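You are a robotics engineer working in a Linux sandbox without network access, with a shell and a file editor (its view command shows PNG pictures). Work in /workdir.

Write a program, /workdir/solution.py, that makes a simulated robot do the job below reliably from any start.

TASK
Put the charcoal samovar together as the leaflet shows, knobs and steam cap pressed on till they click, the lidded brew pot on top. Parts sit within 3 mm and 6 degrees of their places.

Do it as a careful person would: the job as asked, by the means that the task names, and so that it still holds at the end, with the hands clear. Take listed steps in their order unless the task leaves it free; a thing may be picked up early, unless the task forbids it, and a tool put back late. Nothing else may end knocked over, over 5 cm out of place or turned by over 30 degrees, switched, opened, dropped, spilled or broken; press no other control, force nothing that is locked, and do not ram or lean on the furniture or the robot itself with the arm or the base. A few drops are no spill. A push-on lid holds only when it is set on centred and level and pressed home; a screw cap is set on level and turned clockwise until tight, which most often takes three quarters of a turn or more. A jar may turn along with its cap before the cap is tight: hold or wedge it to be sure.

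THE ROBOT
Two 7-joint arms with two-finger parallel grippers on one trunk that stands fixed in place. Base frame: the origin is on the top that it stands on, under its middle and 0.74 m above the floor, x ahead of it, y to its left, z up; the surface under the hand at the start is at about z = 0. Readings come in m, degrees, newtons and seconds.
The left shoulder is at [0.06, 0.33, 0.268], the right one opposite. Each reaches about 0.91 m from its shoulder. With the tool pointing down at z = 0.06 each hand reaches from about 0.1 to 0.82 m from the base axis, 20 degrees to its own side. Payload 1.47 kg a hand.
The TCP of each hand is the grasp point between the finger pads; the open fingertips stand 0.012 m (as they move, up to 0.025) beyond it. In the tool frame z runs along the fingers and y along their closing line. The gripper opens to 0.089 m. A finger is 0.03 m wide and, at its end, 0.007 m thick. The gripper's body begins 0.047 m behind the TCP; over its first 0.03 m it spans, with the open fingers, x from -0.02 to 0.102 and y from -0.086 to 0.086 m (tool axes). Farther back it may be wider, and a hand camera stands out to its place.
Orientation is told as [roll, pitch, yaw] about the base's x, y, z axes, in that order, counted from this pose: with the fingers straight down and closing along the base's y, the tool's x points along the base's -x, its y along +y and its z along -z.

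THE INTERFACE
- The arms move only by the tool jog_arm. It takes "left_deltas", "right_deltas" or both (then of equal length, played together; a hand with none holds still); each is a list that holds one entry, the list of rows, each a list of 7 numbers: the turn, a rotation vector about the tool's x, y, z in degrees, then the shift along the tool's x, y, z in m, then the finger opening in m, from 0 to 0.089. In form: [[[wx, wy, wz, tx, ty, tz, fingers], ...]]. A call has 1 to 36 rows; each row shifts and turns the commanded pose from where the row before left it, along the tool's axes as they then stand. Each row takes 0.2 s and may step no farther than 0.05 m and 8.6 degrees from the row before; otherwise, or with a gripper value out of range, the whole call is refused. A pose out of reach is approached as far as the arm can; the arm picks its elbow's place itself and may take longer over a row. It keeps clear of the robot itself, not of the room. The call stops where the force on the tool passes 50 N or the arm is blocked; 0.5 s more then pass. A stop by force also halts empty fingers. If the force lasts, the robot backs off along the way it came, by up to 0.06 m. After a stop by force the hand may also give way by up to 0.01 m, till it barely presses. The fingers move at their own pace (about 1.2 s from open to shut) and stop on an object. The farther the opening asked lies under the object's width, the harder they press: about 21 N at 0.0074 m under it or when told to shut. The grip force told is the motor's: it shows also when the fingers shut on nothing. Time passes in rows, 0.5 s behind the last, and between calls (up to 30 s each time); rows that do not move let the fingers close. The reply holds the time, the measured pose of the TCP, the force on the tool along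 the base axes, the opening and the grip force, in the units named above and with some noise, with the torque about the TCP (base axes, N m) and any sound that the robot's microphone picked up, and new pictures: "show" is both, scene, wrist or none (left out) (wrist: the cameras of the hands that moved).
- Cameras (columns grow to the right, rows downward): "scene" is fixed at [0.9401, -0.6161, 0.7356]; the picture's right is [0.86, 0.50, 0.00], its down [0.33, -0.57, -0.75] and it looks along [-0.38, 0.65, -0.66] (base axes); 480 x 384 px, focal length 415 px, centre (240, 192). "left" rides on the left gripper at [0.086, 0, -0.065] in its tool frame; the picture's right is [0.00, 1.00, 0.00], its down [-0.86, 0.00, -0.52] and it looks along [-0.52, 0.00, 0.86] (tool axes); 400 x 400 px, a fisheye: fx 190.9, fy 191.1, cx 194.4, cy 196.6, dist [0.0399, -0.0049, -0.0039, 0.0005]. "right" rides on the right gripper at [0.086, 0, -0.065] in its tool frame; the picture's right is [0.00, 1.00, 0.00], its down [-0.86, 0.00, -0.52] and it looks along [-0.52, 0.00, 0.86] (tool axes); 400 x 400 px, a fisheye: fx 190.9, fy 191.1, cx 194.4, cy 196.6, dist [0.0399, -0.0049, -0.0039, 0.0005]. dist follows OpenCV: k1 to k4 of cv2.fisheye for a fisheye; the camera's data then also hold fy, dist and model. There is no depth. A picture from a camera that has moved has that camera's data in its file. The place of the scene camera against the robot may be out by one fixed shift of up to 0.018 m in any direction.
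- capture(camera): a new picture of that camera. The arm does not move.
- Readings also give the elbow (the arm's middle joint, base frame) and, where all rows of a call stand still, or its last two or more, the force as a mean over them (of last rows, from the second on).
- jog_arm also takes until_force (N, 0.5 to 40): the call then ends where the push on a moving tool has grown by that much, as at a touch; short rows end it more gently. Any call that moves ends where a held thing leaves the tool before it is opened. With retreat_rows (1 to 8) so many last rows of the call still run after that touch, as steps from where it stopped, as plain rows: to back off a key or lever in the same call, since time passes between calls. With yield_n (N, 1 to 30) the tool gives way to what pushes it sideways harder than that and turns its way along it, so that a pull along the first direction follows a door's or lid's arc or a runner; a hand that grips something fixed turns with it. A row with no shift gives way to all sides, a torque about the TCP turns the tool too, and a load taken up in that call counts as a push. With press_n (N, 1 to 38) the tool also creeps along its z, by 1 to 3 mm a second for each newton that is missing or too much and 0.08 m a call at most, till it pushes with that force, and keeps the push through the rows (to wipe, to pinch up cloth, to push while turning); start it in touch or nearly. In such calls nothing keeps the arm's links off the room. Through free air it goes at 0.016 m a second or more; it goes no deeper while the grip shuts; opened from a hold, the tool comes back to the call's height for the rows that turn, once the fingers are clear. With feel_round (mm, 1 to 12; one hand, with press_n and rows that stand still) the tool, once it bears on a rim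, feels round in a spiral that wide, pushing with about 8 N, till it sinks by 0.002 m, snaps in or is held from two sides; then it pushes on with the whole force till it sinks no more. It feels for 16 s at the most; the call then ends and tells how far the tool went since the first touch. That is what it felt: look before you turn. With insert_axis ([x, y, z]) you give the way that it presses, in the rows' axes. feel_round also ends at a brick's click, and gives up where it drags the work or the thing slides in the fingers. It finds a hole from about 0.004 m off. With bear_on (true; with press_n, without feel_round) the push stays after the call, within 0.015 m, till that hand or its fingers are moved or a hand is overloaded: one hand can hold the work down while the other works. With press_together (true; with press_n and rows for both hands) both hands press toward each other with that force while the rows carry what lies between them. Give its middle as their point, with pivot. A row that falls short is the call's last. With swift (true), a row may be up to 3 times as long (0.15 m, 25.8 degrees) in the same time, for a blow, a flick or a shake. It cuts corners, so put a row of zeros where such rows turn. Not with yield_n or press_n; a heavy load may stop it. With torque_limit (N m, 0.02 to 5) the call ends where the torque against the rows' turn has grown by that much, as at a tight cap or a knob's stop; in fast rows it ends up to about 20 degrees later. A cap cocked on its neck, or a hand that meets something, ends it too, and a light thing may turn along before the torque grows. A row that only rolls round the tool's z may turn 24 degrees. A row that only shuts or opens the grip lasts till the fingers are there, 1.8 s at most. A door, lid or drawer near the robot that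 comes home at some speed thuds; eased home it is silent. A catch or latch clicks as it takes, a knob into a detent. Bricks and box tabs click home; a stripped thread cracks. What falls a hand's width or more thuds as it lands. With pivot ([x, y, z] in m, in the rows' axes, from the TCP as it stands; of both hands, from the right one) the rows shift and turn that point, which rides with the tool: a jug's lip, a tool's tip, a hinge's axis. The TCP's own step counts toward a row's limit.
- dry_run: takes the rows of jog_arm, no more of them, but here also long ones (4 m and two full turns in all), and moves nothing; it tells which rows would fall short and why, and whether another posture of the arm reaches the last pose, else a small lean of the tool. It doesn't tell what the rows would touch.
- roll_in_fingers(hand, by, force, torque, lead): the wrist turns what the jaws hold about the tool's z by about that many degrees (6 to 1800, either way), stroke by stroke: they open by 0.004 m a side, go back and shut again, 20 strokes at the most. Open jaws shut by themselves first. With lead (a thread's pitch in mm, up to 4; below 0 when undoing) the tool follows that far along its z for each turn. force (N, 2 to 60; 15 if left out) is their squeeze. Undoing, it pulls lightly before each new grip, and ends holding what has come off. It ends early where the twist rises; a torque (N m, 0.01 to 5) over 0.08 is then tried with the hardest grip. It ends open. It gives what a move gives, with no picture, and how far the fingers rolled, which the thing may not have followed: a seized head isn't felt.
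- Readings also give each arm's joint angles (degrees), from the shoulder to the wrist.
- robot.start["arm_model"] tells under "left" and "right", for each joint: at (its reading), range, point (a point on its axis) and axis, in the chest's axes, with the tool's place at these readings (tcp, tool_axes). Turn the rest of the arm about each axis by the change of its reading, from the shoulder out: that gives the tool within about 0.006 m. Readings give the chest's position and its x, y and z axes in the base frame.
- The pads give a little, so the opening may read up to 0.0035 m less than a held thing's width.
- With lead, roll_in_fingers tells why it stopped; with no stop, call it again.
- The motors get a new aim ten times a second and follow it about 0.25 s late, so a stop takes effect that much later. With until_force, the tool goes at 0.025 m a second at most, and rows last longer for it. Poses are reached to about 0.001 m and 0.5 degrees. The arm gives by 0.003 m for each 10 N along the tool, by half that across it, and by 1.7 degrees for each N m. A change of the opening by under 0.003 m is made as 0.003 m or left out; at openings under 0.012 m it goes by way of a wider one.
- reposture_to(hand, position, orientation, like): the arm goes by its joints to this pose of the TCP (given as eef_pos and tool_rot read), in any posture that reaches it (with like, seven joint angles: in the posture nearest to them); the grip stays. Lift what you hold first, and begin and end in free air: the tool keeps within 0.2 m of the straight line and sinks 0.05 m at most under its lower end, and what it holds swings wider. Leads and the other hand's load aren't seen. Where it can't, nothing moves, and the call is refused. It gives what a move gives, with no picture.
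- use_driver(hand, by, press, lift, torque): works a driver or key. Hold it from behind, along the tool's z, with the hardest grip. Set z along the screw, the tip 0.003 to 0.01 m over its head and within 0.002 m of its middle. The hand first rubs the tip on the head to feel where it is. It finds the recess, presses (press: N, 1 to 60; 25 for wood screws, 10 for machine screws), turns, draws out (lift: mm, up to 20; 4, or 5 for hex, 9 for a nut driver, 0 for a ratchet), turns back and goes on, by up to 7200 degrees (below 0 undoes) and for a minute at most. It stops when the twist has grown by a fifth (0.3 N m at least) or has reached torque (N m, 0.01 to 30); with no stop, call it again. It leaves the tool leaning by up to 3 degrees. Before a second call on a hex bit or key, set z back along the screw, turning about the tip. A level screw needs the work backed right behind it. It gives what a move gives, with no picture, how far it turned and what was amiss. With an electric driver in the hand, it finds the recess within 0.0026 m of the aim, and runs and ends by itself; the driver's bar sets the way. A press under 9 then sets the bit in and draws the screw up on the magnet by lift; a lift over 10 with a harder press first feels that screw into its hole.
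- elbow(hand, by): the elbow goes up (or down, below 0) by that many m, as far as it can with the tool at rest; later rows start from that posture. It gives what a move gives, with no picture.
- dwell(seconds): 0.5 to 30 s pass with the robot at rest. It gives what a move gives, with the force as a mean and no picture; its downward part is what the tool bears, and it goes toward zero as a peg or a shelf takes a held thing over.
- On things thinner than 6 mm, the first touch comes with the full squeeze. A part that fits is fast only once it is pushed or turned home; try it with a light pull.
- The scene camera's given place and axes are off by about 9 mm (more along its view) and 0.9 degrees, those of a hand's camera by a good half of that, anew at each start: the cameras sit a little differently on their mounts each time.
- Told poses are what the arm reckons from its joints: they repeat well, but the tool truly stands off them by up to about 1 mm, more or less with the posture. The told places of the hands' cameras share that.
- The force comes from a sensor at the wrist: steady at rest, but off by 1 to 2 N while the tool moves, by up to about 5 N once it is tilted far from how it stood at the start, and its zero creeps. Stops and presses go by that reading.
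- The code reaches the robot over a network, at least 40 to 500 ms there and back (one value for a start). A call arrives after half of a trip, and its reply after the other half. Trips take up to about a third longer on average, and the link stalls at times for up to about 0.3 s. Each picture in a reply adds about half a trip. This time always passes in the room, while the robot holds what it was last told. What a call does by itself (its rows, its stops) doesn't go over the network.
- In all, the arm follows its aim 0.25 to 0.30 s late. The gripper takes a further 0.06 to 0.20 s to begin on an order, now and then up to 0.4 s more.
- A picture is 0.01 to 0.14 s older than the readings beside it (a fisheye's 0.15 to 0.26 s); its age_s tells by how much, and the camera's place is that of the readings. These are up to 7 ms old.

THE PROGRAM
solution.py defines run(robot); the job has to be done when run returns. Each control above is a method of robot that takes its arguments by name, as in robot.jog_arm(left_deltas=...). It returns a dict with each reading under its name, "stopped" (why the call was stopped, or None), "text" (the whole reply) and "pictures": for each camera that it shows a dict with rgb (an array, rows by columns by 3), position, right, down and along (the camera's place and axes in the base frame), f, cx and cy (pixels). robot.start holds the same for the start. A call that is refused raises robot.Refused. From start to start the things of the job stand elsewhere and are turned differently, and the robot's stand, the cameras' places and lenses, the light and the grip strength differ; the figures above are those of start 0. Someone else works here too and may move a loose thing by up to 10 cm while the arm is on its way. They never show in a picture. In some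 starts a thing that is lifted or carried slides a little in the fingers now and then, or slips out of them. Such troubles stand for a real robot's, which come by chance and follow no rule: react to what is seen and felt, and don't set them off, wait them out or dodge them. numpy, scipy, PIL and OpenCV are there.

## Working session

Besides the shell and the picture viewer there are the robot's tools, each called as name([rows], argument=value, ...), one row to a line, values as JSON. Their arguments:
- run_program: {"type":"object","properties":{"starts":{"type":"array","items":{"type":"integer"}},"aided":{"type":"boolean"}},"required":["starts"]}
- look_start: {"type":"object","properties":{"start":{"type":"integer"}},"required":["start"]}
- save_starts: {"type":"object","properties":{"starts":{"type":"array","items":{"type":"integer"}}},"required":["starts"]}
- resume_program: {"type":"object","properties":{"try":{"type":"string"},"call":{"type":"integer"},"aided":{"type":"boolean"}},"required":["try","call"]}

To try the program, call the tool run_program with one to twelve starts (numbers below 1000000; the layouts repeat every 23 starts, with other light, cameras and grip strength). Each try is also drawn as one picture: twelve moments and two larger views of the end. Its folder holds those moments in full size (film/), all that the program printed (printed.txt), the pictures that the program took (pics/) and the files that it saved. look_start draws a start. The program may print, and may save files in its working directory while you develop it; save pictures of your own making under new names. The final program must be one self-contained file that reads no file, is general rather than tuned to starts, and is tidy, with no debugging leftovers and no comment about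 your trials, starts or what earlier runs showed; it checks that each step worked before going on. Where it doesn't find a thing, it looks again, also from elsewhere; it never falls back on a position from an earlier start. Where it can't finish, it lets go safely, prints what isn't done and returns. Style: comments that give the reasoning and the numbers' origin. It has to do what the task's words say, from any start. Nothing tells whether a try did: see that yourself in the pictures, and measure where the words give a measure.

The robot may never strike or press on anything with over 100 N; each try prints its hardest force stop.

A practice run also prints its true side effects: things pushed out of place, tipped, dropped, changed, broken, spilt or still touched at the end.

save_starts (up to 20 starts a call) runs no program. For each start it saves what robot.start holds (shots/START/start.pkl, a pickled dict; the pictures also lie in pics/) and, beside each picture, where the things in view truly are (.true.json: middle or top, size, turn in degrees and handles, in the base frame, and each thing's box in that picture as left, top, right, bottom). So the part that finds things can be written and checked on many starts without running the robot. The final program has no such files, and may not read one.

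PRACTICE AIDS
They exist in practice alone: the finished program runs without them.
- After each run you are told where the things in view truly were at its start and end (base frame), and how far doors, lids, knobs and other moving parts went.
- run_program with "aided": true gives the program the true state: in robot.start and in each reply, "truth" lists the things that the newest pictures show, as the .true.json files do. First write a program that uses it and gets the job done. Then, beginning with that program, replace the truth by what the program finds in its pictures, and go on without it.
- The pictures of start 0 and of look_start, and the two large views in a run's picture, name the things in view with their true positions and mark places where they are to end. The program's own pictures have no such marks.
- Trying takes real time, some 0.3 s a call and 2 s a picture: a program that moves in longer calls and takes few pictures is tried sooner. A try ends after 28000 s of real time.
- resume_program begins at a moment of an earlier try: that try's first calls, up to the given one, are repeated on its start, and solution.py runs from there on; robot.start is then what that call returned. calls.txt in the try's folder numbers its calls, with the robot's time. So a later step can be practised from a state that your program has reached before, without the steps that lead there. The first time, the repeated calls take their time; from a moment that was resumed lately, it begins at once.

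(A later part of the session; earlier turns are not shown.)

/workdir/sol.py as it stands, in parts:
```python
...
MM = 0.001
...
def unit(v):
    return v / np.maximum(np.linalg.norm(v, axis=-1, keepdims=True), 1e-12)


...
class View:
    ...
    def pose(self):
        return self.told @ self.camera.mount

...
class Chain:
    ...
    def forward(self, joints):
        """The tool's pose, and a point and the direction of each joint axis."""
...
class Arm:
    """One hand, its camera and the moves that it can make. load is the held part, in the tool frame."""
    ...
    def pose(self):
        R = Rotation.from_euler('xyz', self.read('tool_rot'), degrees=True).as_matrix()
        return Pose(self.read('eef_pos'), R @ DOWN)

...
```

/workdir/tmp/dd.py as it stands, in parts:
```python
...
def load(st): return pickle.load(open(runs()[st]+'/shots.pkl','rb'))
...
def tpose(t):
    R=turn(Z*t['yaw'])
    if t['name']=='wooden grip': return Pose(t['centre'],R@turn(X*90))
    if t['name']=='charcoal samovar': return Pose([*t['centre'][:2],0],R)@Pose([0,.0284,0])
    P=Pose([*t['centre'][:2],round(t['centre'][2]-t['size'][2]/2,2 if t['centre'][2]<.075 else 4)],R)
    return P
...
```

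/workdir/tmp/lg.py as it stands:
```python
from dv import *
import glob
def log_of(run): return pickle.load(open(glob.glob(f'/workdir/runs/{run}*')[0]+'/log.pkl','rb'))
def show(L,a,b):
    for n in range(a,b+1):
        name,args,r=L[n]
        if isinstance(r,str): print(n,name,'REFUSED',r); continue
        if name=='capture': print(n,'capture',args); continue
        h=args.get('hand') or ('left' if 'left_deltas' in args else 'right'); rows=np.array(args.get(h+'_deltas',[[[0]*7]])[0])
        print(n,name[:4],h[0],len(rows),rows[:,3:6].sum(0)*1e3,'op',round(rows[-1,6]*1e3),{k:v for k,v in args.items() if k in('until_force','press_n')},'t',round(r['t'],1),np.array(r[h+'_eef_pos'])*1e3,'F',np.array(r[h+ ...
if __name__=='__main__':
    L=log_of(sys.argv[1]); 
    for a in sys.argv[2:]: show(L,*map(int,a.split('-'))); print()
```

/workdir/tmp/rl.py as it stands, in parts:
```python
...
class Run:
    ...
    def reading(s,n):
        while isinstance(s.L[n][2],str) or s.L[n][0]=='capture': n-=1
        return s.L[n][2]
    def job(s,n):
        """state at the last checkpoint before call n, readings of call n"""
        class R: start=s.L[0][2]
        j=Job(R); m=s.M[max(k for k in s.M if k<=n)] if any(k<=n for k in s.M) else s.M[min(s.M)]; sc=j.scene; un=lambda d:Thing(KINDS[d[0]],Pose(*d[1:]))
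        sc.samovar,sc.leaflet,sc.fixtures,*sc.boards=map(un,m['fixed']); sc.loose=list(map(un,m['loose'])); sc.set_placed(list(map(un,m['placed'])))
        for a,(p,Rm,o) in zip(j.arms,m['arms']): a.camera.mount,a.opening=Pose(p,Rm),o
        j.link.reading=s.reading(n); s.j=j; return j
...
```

View /workdir/runs/026_start78/film.png

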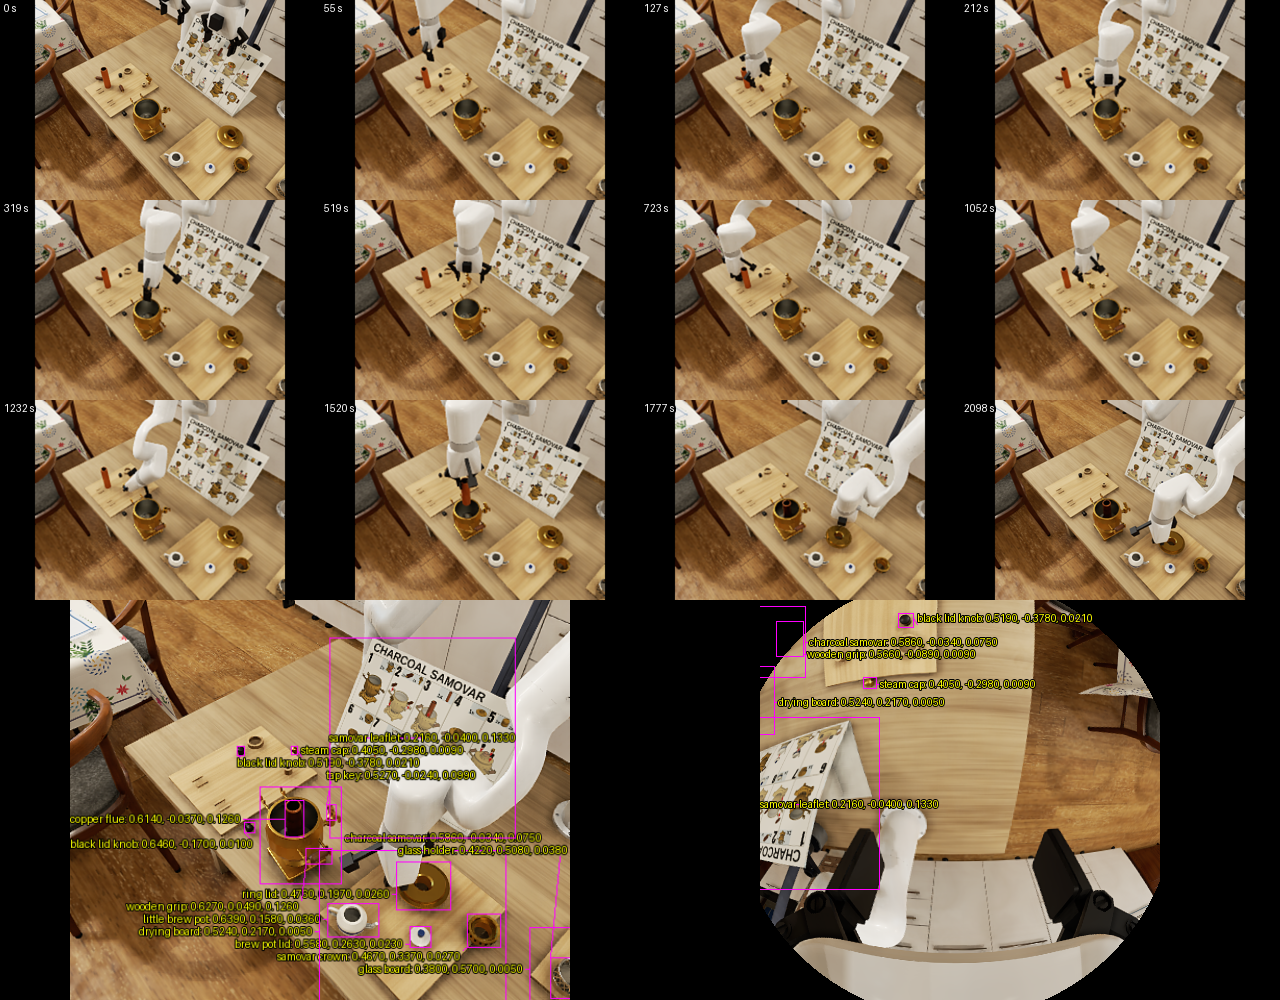

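```bash
cd /workdir; grep -v "track True\|  sits True\|  load\|  rest\|touch 3\|REVIEW" runs/026_start78/printed.txt | cut -c1-190 | sed -n '/step 2 tap key/,/SHOVE ring lid/p'; ./py -c "
from rl import *
r=Run('026_start78'); last=None
for n,l in enumerate(r.L):
    if isinstance(l[2],dict):
        for u in l[2].get('truth') or []:
            if u['name']=='samovar leaflet' and (u['centre'],u['yaw'])!=last: last=(u['centre'],u['yaw']); print(n,l[0],l[2].get('t'),last)
        if l[2].get('stopped') and 'as was asked' not in l[2]['stopped']: print(n,l[2]['stopped'])
"; grep leaflet runs/026_start78/printed.txt
```

```text
[ 327   749s] -- step 2 tap key
[ 339   776s] examine tap key [ 441.1 -236.8   36.6] merit 0.55 d[ 0.1  0.2 -0.4] yaw-0.3
[ 347   793s] CHECKED
[ 347   793s] plan tap key seat right cost 0.5 lean 0 0 w 31.8 open 52 44 gcost 0.50
[ 356   813s]   taken w 32.0 grip 28.4 hover d[ 0.4  0.2 -0.4] tilt 0.0/1 yaw-0.7
[ 362   824s] DROPPED tap key from [ 19.1 -92.4 197. ] to [(array([ 124.6, -165. ,    8. ]), 100)]
Trying again: dropped for practice.
[ 362   824s] -- step 2 tap key
[ 374   848s] examine tap key [541.7  -8.8  26.6] merit 0.00 d[110.7 125.2  18.6] tilt 167.7/100 yaw-69.4
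[ 387   869s] SOUGHT tap key [ 430.3 -133.3    7.7]
[ 398   906s] examine tap key [ 430.7 -133.8    7.7] merit 0.54 d[-0.3  0.2 -0.3] tilt 100.1/100 yaw-1.0
[ 406   923s] CHECKED
[ 406   923s] plan tap key ASIDE tilt 71 right cost 1.4 lean 0 33 w 31.8 open 52 44 gcost 0.81
[ 415   944s]   taken w 32.0 grip 28.3 hover d[ 0.8  0.3 -0.3] tilt 100.1/100 yaw-1.3
[ 423   966s]   put aside [ 567.5 -234.2   21.1] tilt 71
[ 423   966s] -- step 2 tap key
[ 436   998s] examine tap key [ 562.7 -233.4   17.9] merit 0.57 d[-0.3  0.6 -0.1] tilt 100.2/99 yaw0.0
[ 436   998s] plan tap key ASIDE tilt 71 right cost 2.9 lean 13 19 w 18.000000000000004 open 38 30 gcost 1.21
[ 445  1023s]   taken w 18.0 grip 28.1 hover d[ 1.7 -1.5 -0.1] tilt 100.2/99 yaw0.1
[ 453  1043s]   put aside [ 521.6 -293.3   23.6] tilt 71
[ 453  1043s] -- step 2 tap key
[ 466  1070s] examine tap key [ 521.  -287.9   17.8] merit 0.56 d[ 0.   0.1 -0.2] tilt 99.0/100 yaw0.6
[ 466  1070s] plan tap key ASIDE tilt 71 right cost 2.1 lean 9 19 w 31.8 open 52 44 gcost 0.80
[ 475  1090s]   taken w 32.0 grip 28.0 hover d[ 0.4  1.  -0.2] tilt 99.0/100 yaw-1.0
[ 483  1109s]   put aside [ 582.6 -234.7   24. ] tilt 71
[ 483  1109s] -- step 2 tap key
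[ 496  1140s] examine tap key [ 579.2 -229.8   17.6] merit 0.56 d[ 0.2  0.2 -0.4] tilt 100.3/100 yaw-0.2
[ 496  1140s] plan tap key ASIDE tilt 71 right cost 2.5 lean 2 33 w 31.8 open 52 44 gcost 0.80
[ 505  1164s]   taken w 32.0 grip 27.7 hover d[-0.1 -0.1 -0.4] tilt 100.3/100 yaw0.2
[ 513  1185s]   put aside [ 535.9 -293.1   23.1] tilt 71
[ 513  1185s] -- step 2 tap key
[ 526  1212s] examine tap key [ 540.  -289.8   17.8] merit 0.59 d[ 0.   0.2 -0.2] tilt 100.6/100 yaw0.7
[ 526  1212s] plan tap key ASIDE tilt 0 right cost 7.0 lean 41 60 w 31.8 open 52 44 gcost 1.44
[ 536  1234s]   taken w 32.0 grip 27.8 hover d[-0.1  0.2 -0.2] tilt 100.6/100 yaw1.1
[ 544  1259s]   put aside [ 566.8 -398.4   38.3] tilt 0
[ 544  1259s] -- step 2 tap key
[ 557  1287s] examine tap key [ 564.7 -400.1   36.6] merit 0.64 d[-0.3  0.9 -0.4] yaw-1.0
[ 557  1287s] plan tap key seat right cost 0.7 lean 10 10 w 31.8 open 52 44 gcost 0.61
[ 567  1306s]   taken w 32.0 grip 28.2 hover d[ 0.6  1.1 -0.4] yaw-1.2
[ 576  1329s]     touch 8 short by [0.8 0.3 6.9] F [ 0.4 -1.2  0.6]
[ 587  1346s] DONE tap key cpu 245
[ 587  1346s] -- step 3 flue
[ 595  1360s] examine flue [ 606.7 -362.4   70. ] merit 0.70 d[-0.3  0.6 -0. ]
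[ 595  1360s] plan flue seat right cost 0.2 lean 0 0 w 32.0 open 52 44 gcost 0.20
[ 604  1374s]   taken w 30.8 grip 27.9 hover d[-0.7  0.5 -0. ]
[ 611  1385s] DROPPED flue from [ 26.1   3.6 230.5] to [(array([ 31.5,   3.6, 147. ]), 10)]
Trying again: dropped for practice.
[ 611  1385s] -- step 3 flue
[ 618  1396s] examine flue [612.  -68.4 146.6] merit 0.30 d[-1.   0.6 -0.4] tilt 9.6/10
[ 630  1415s] SOUGHT flue [612.  -68.7 147.4]
[ 636  1428s] examine flue [612.6 -68.4 146.1] merit 0.28 d[-0.4  0.6 -0.9] tilt 9.8/10
[ 648  1445s] SOUGHT flue [612.6 -68.4 146.2]
[ 654  1460s] examine flue [612.7 -68.1 146.8] merit 0.31 d[-0.3  0.9 -0.2] tilt 10.0/10
[ 666  1478s] SOUGHT flue [612.6 -68.1 146.8]
[ 672  1495s] examine flue [612.5 -68.5 146.7] merit 0.49 d[-0.5  0.5 -0.3] tilt 9.7/10
[ 672  1495s] plan flue seat right cost 0.2 lean 10 0 w 32.0 open 52 44 gcost 0.20
[ 682  1514s]   taken w 31.6 grip 27.7 hover d[-0.5 -0.2 -0.3] tilt 9.7/10
[ 699  1546s] DONE flue cpu 283
[ 699  1546s] -- step 4 ring lid
[ 707  1562s] examine ring lid [387.4 226.6  26. ] merit 0.70 d[ 0.4 -1.4  0. ] yaw-0.3
[ 731  1613s] CHECKED
[ 731  1613s] plan ring lid seat left cost 0.3 lean 10 10 w 43.2 open 63 55 gcost 0.00
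[ 740  1637s]   taken w 42.8 grip 27.6 hover d[-0.8 -0.4  0. ] yaw-1.1
[ 744  1645s] HEARD thud
[ 747  1649s] DROPPED ring lid from [-13.1 -15.5 222.2] to [(array([-163. , -145.7,   26. ]), 180)]
Trying again: dropped for practice.
[ 747  1649s] -- step 4 ring lid
[ 754  1660s] examine ring lid [605.9 -27.7 200.1] merit 0.00 d[ 109.9 -172.7  174.1] tilt 0.0/180 yaw70.4
[ 754  1660s] SOUGHT ring lid [495.8 143.2  41. ]
[ 765  1701s] examine ring lid [495.6 144.2  26. ] merit 0.45 d[-0.4 -0.8  0. ] tilt 180.0/180 yaw26.7
[ 789  1753s] CHECKED
[ 789  1753s] NO PLAN
[ 789  1753s] SHOVE ring lid left lean 15 [45. 26.  0.]
0 start 0.0 ([0.186, -0.039, 0.133], 88.0)
1 reposture_to 3.1 ([0.2, -0.047, 0.133], 92.0)
569 reposture_to 1314.5 ([0.216, -0.04, 0.133], 96.0)
[  47    71s]    leaflet [196.1 -47.1 132.5] tilt 0 yaw 92
```

```bash
cd /workdir; cat > tmp/mv.py <<'EOF'
"""when did the leaflet, boards or samovar move"""
from rl import *
np.set_printoptions(precision=0,suppress=True,linewidth=200)
for d in sys.argv[1:] or sorted(glob.glob('runs/0*')):
    try: L=pickle.load(open(d+'/log.pkl','rb'))
    except Exception: continue
    last={}
    for n,l in enumerate(L):
        if isinstance(l[2],dict):
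            for u in l[2].get('truth') or []:
                k=u['name']
                if k in('samovar leaflet','charcoal samovar','drying board','polishing board') or 'glass' in k and 'board' in k:
                    v=np.r_[np.array(u['centre'][:2])*1e3,u['yaw']]
                    if k in last and abs(v-last[k][1]).max()>4: print(d,'seen',last[k][0],'->',n,l[0],'%.0fs'%(l[2].get('t') or 0),k,last[k][1],v)
                    last[k]=n,v
EOF
./py tmp/mv.py; ./py tmp/lg.py 026_start78 0-2 | cut -c1-300;  ./py tmp/lg.py 026_start78 566-570 | cut -c1-300
```

```text
runs/016_start44 seen 13 -> 14 reposture_to 20s charcoal samovar [518. -51. 100.] [456.  12. 100.]
runs/016_start44 seen 191 -> 241 reposture_to 441s samovar leaflet [197. -39.  96.] [210. -31.  99.]
runs/018_start30 seen 73 -> 74 jog_arm 147s charcoal samovar [ 505.  -33. -133.] [ 505.  -27. -135.]
runs/018_start30 seen 73 -> 74 jog_arm 147s samovar leaflet [203. -41.  91.] [209. -44.  92.]
runs/019_start53 seen 91 -> 127 reposture_to 262s samovar leaflet [201. -36.  90.] [207. -40.  90.]
runs/021_start26 seen 0 -> 1 reposture_to 3s samovar leaflet [192. -14.  82.] [211. -17.  86.]
runs/021_start36 seen 13 -> 14 reposture_to 20s charcoal samovar [648. -50.  -2.] [596. -51.  -4.]
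runs/022_start49 seen 1 -> 2 reposture_to 5s samovar leaflet [192. -14.  82.] [210. -16.  85.]
runs/024_start77 seen 0 -> 1 reposture_to 3s samovar leaflet [198. -30.  89.] [204. -32.  90.]
runs/024_start79 seen 1 -> 2 reposture_to 5s samovar leaflet [188. -57.  86.] [205. -66.  91.]
runs/024_start88 seen 0 -> 1 reposture_to 3s samovar leaflet [212. -46.  83.] [218. -48.  84.]
runs/024_start88 seen 23 -> 25 reposture_to 49s samovar leaflet [218. -48.  84.] [208. -47.  84.]
runs/024_start88 seen 66 -> 82 reposture_to 183s samovar leaflet [208. -47.  84.] [215. -49.  85.]
runs/024_start88 seen 89 -> 91 reposture_to 202s samovar leaflet [215. -49.  85.] [205. -48.  85.]
runs/024_start88 seen 144 -> 147 reposture_to 319s samovar leaflet [205. -48.  85.] [211. -50.  86.]
runs/024_start88 seen 156 -> 179 reposture_to 387s samovar leaflet [211. -50.  86.] [201. -49.  86.]
runs/024_start88 seen 187 -> 190 reposture_to 414s samovar leaflet [201. -49.  86.] [208. -51.  87.]
runs/024_start88 seen 196 -> 197 jog_arm 428s samovar leaflet [208. -51.  87.] [208. -56.  89.]
runs/025_start79 seen 1 -> 2 reposture_to 5s samovar leaflet [188. -57.  86.] [206. -66.  91.]
runs/026_start78 seen 0 -> 1 reposture_to 3s samovar leaflet [186. -39.  88.] [200. -47.  92.]
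runs/026_start78 seen 416 -> 569 reposture_to 1314s samovar leaflet [200. -47.  92.] [216. -40.  96.]
0 star r 1 [0. 0. 0.] op 0 {} t 0.0 [ 339.4 -194.8  367.8] F [0. 0. 0.] w 88.7  None
1 repo r 1 [0. 0. 0.] op 0 {} t 3.1 [ 299.9 -470.1  330.1] F [ 0.4 -0.4  0.3] w 88.7  None
2 repo l 1 [0. 0. 0.] op 0 {} t 5.4 [472.4 230.2 224.4] F [0.1 0.5 0. ] w 88.7  None

566 capture {'camera': 'right'}
567 jog_ r 5 [ -4.26   0.13 -24.63] op 0 {} t 1305.8 [ 565.1 -408.    90.6] F [-0.1 -0.7 -0.3] w 32.0  None
568 jog_ r 12 [ -25.53    0.52 -147.81] op 0 {} t 1309.0 [ 566.1 -409.1  240.1] F [ 0.1 -0.9 -0.7] w 32.0  None
569 repo r 1 [0. 0. 0.] op 0 {} t 1314.5 [518.4 -22.6 240.3] F [ 0.5 -1.  -0.5] w 32.0  None
570 jog_ r 3 [ 2.24  0.16 14.87] op 0 {'until_force': 7} t 1316.0 [519.3 -22.2 225.6] F [-0.2 -0.9 -0.5] w 32.0  None
```

```bash
cd /workdir; cat > tmp/u5.py <<'EOF'
"""the leaflet's near corner in the frame of the shoulder, call by call"""
from rl import *
np.set_printoptions(precision=0,suppress=True,linewidth=200)
def frames(a,q):
    _,pts,ax=a.chain.forward(q); u=unit(pts[2]-pts[0]); side=ax[1]*-np.sign(ax[1][1])*a.chain.side; h=np.cross(side,Z); h*=np.sign(h[0]); f=np.cross(side,u); f*=np.sign(f@(h*u[2]-Z*(u@h)))
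    return pts[0],np.c_[h,side,Z],np.c_[u,side,f]
for d in sys.argv[1:]:
    d,rng=d.split(':'); a0,a1=map(int,rng.split('-')); r=Run(d); L=r.L
    class Lk: reading=L[0][2]
    a=Arm(Lk,'right'); lf=None; last=None
    for n,l in enumerate(L[:a1+1]):
        if not isinstance(l[2],dict): continue
        us=[u for u in l[2].get('truth') or [] if u['name']=='samovar leaflet']
        if us: lf=us[0]
        if n<a0 or l[0]=='capture' and not us: continue
        q=np.array(r.reading(n)['right_joint angles']); o,R1,R2=frames(a,q); c=tpose(lf)(np.array([-210,32,265])*MM); c=min(c,tpose(lf)(np.array([210,32,265])*MM),key=lambda p:p[1])
        key=(tuple(q[:2].round()),str(lf))
        if key!=last: print(d,n,l[0][:4],'*' if us else ' ',q[:3],lf['centre'],lf['yaw'],lf['tilt'],lf['size'],'link1',(c-o)@R1*1e3,'link2',(c-o)@R2*1e3)
        last=key
EOF
./py tmp/u5.py 026_start78:0-3 021_start26:0-3 024_start77:0-3 025_start79:0-4 024_start88:0-30 024_start88:64-92 024_start88:186-198 018_start30:70-76
```

```text
026_start78 0 star * [ 62. -36. -24.] [0.186, -0.039, 0.133] 88.0 0 [0.42, 0.193, 0.265] link1 [113. -39.  -2.] link2 [-69. -39.  90.]
026_start78 1 repo * [-29. -39.  -1.] [0.2, -0.047, 0.133] 92.0 0 [0.42, 0.193, 0.265] link1 [ 66. 119.  -2.] link2 [-44. 119.  50.]
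021_start26 0 star * [ 88. -41. -50.] [0.192, -0.014, 0.133] 82.0 0 [0.42, 0.193, 0.265] link1 [115. -66.  -3.] link2 [-78. -66.  85.]
021_start26 1 repo * [-29. -40.  -1.] [0.211, -0.017, 0.133] 86.0 0 [0.42, 0.193, 0.265] link1 [ 40. 143.  -3.] link2 [-28. 143.  30.]
024_start77 0 star * [ 65. -34. -25.] [0.198, -0.03, 0.133] 89.0 0 [0.42, 0.193, 0.265] link1 [125. -54.  -3.] link2 [-72. -54. 102.]
024_start77 1 repo * [-29. -39.  -1.] [0.204, -0.032, 0.133] 90.0 0 [0.42, 0.193, 0.265] link1 [ 56. 131.  -3.] link2 [-37. 131.  42.]
025_start79 0 star * [ 75. -50. -38.] [0.188, -0.057, 0.133] 86.0 0 [0.42, 0.193, 0.265] link1 [ 85. -62.  -3.] link2 [-67. -62.  53.]
025_start79 1 jog_ * [ 81. -40. -44.] [0.188, -0.057, 0.133] 86.0 0 [0.42, 0.193, 0.265] link1 [ 77. -71.  -3.] link2 [-51. -71.  58.]
025_start79 2 repo * [-29. -39.  -1.] [0.206, -0.066, 0.133] 91.0 0 [0.42, 0.193, 0.265] link1 [ 77. 104.  -3.] link2 [-51. 104.  58.]
024_start88 0 star * [ 60. -27. -22.] [0.212, -0.046, 0.133] 83.0 0 [0.42, 0.193, 0.265] link1 [117. -41.  -3.] link2 [-55. -41. 103.]
024_start88 1 repo * [-29. -40.  -1.] [0.218, -0.048, 0.139] 84.0 4 [0.42, 0.193, 0.265] link1 [ 55. 117.   3.] link2 [-33. 117.  44.]
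024_start88 25 repo * [ 11. -11.   1.] [0.208, -0.047, 0.133] 84.0 0 [0.42, 0.193, 0.265] link1 [107.  58.  -3.] link2 [-23.  58. 105.]
024_start88 27 repo * [10. -0.  5.] [0.208, -0.047, 0.133] 84.0 0 [0.42, 0.193, 0.265] link1 [106.  60.  -3.] link2 [ -3.  60. 106.]
024_start88 29 repo   [ 9. 10.  0.] [0.208, -0.047, 0.133] 84.0 0 [0.42, 0.193, 0.265] link1 [105.  62.  -3.] link2 [ 16.  62. 104.]
024_start88 64 jog_   [11. 26.  1.] [0.208, -0.047, 0.133] 84.0 0 [0.42, 0.193, 0.265] link1 [107.  58.  -3.] link2 [45. 58. 97.]
024_start88 66 jog_ * [11. 24.  1.] [0.208, -0.047, 0.133] 84.0 0 [0.42, 0.193, 0.265] link1 [107.  58.  -3.] link2 [40. 58. 99.]
024_start88 67 jog_   [10. 12.  2.] [0.208, -0.047, 0.133] 84.0 0 [0.42, 0.193, 0.265] link1 [107.  59.  -3.] link2 [ 19.  59. 105.]
024_start88 68 repo   [44. 40. -1.] [0.208, -0.047, 0.133] 84.0 0 [0.42, 0.193, 0.265] link1 [122. -11.  -3.] link2 [ 76. -11.  95.]
024_start88 71 jog_   [43. 43.  0.] [0.208, -0.047, 0.133] 84.0 0 [0.42, 0.193, 0.265] link1 [122.  -7.  -3.] link2 [82. -7. 91.]
024_start88 72 jog_   [43. 44.  1.] [0.208, -0.047, 0.133] 84.0 0 [0.42, 0.193, 0.265] link1 [122.  -7.  -3.] link2 [83. -7. 89.]
024_start88 75 jog_   [43. 45.  1.] [0.208, -0.047, 0.133] 84.0 0 [0.42, 0.193, 0.265] link1 [122.  -7.  -3.] link2 [84. -7. 88.]
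024_start88 76 jog_   [43. 44.  1.] [0.208, -0.047, 0.133] 84.0 0 [0.42, 0.193, 0.265] link1 [122.  -7.  -3.] link2 [83. -7. 89.]
024_start88 77 jog_   [43. 45.  1.] [0.208, -0.047, 0.133] 84.0 0 [0.42, 0.193, 0.265] link1 [122.  -7.  -3.] link2 [84. -7. 89.]
024_start88 78 jog_   [42. 45.  1.] [0.208, -0.047, 0.133] 84.0 0 [0.42, 0.193, 0.265] link1 [122.  -7.  -3.] link2 [84. -7. 88.]
024_start88 79 jog_   [42. 42.  2.] [0.208, -0.047, 0.133] 84.0 0 [0.42, 0.193, 0.265] link1 [122.  -7.  -3.] link2 [80. -7. 92.]
024_start88 81 repo   [-28. -40.  -1.] [0.208, -0.047, 0.133] 84.0 0 [0.42, 0.193, 0.265] link1 [ 47. 113.  -3.] link2 [-32. 113.  34.]
024_start88 82 repo * [-28. -40.  -1.] [0.215, -0.049, 0.139] 85.0 4 [0.42, 0.193, 0.265] link1 [ 57. 115.   3.] link2 [-34. 115.  46.]
024_start88 91 repo * [ 10. -11.   1.] [0.205, -0.048, 0.133] 85.0 0 [0.42, 0.193, 0.265] link1 [106.  59.  -3.] link2 [-23.  59. 104.]
024_start88 92 jog_ * [10. -7.  1.] [0.205, -0.048, 0.133] 85.0 0 [0.42, 0.193, 0.265] link1 [106.  59.  -3.] link2 [-16.  59. 105.]
024_start88 186 repo * [ 25. -22.   1.] [0.201, -0.049, 0.133] 86.0 0 [0.42, 0.193, 0.265] link1 [117.  26.  -3.] link2 [-46.  26. 108.]
024_start88 188 repo   [-29. -40.  -1.] [0.201, -0.049, 0.133] 86.0 0 [0.42, 0.193, 0.265] link1 [ 47. 110.  -3.] link2 [-32. 110.  35.]
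024_start88 190 repo * [-29. -40.  -1.] [0.208, -0.051, 0.139] 87.0 4 [0.42, 0.193, 0.265] link1 [ 58. 113.   3.] link2 [-35. 113.  47.]
024_start88 197 jog_ * [-29. -40.  -1.] [0.208, -0.056, 0.133] 89.0 0 [0.42, 0.193, 0.265] link1 [ 68. 111.  -3.] link2 [-45. 111.  50.]
024_start88 198 jog_ * [-29. -40.  -1.] [0.208, -0.057, 0.133] 90.0 0 [0.42, 0.193, 0.265] link1 [ 72. 111.  -3.] link2 [-48. 111.  53.]
018_start30 70 jog_ * [24. -4.  3.] [0.203, -0.041, 0.133] 91.0 0 [0.42, 0.193, 0.265] link1 [137.  25.  -3.] link2 [-11.  25. 136.]
018_start30 72 jog_ * [24. -1.  3.] [0.203, -0.041, 0.133] 91.0 0 [0.42, 0.193, 0.265] link1 [137.  25.  -3.] link2 [ -6.  25. 137.]
018_start30 74 jog_ * [-37.  22.  72.] [0.209, -0.044, 0.133] 92.0 0 [0.42, 0.193, 0.265] link1 [ 54. 135.  -3.] link2 [ 18. 135.  51.]
018_start30 75 jog_ * [-41.  28.  78.] [0.211, -0.044, 0.133] 93.0 0 [0.42, 0.193, 0.265] link1 [ 50. 141.  -3.] link2 [ 22. 141.  45.]
018_start30 76 jog_ * [-40.  29.  78.] [0.212, -0.044, 0.133] 93.0 0 [0.42, 0.193, 0.265] link1 [ 51. 142.  -3.] link2 [ 22. 142.  46.]
```

```bash
cd /workdir; cat > tmp/u6.py <<'EOF'
"""error of the leaflet's top corners as found"""
from rl import *
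np.set_printoptions(precision=0,suppress=True,linewidth=200)
for d in sorted(glob.glob('runs/0*')):
    try: r=Run(d[5:]); n0=min(r.M); assert n0<70
    except Exception: continue
    j=r.job(n0); u=[u for n in range(n0+1) if isinstance(r.L[n][2],dict) for u in r.L[n][2].get('truth') or [] if u['name']=='samovar leaflet']
    if not u: continue
    C=np.array([(-210,32,265),(210,32,265)])*MM
    print(d,((j.scene.leaflet.pose(C)-tpose(u[-1])(C))*1e3)[:,:2].ravel(),u[-1]['tilt'], 'j1 min',[int(min(l[2][h+'_joint angles'][0] for l in r.L[3:n0] if isinstance(l[2],dict) and l[0]!='capture' and abs(l[2][h+'_eef_pos'][0]-.3)>.003)) for h in('left','right')])
EOF
./py tmp/u6.py
```

```text
runs/016_start44 [-1. -1. -5. -1.] 0 j1 min [5, 2]
runs/017_start39 [-2. -1. -2. -1.] 0 j1 min [5, 2]
runs/018_start30 [-3. -0. -4. -0.] 0 j1 min [5, 2]
runs/019_start25 [-2. -0. -5.  0.] 0 j1 min [4, 2]
runs/019_start53 [-5.  1. -3.  1.] 0 j1 min [2, 3]
runs/021_start26 [-4. -0. -4. -0.] 0 j1 min [5, 2]
runs/021_start36 [-6. -2. -4. -2.] 0 j1 min [5, 1]
runs/022_start28 [-3. -0. -2. -0.] 0 j1 min [5, 2]
runs/022_start38 [-3.  0. -4.  0.] 0 j1 min [4, 2]
runs/022_start46 [-1. -0. -3. -0.] 0 j1 min [4, 2]
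runs/022_start49 [ 0. -1. -5. -0.] 0 j1 min [2, -1]
runs/024_start70 [-3.  0. -3.  0.] 0 j1 min [4, 2]
runs/024_start77 [-2. -1. -7. -1.] 0 j1 min [4, 2]
runs/024_start79 [-5. -1. -2. -1.] 0 j1 min [4, 2]
runs/024_start87 [-2. -1. -5. -1.] 0 j1 min [3, 2]
runs/024_start88 [-4. -0. -3. -0.] 0 j1 min [5, 1]
runs/025_start73 [-3. -0. -2. -0.] 0 j1 min [3, 2]
runs/025_start75 [-2. -0. -4. -0.] 0 j1 min [5, 0]
runs/025_start79 [-7. -1. -2. -1.] 0 j1 min [3, 1]
runs/025_start87 [-4. -1. -5. -1.] 0 j1 min [5, 2]
runs/026_start78 [-3. -0. -5. -0.] 0 j1 min [5, 2]
```

```bash
cd /workdir && ls && wc -l src/*.py && cat build.sh dev.sh
```

```text
__pycache__
build.sh
dev.py
dev.sh
dv.py
ex.py
mb.py
pics
py
runs
shots
sol.py
solution.py
src
start0
tmp
vis.py
   267 src/10_geometry.py
    65 src/20_hand.py
   145 src/30_things.py
   318 src/40_sight.py
   239 src/45_find.py
   204 src/50_arm.py
   136 src/55_scene.py
   305 src/60_plan.py
   467 src/70_job.py
  2146 total
#!/bin/bash
cd /workdir; python3 - <<'P'
import glob
open('sol.py','w').write('\n\n'.join(open(f).read().rstrip('\n')+'\n' for f in sorted(glob.glob('src/*.py'))))
P
#!/bin/bash
cd /workdir; ./build.sh; cat sol.py tmp/harness.py > solution.py
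```

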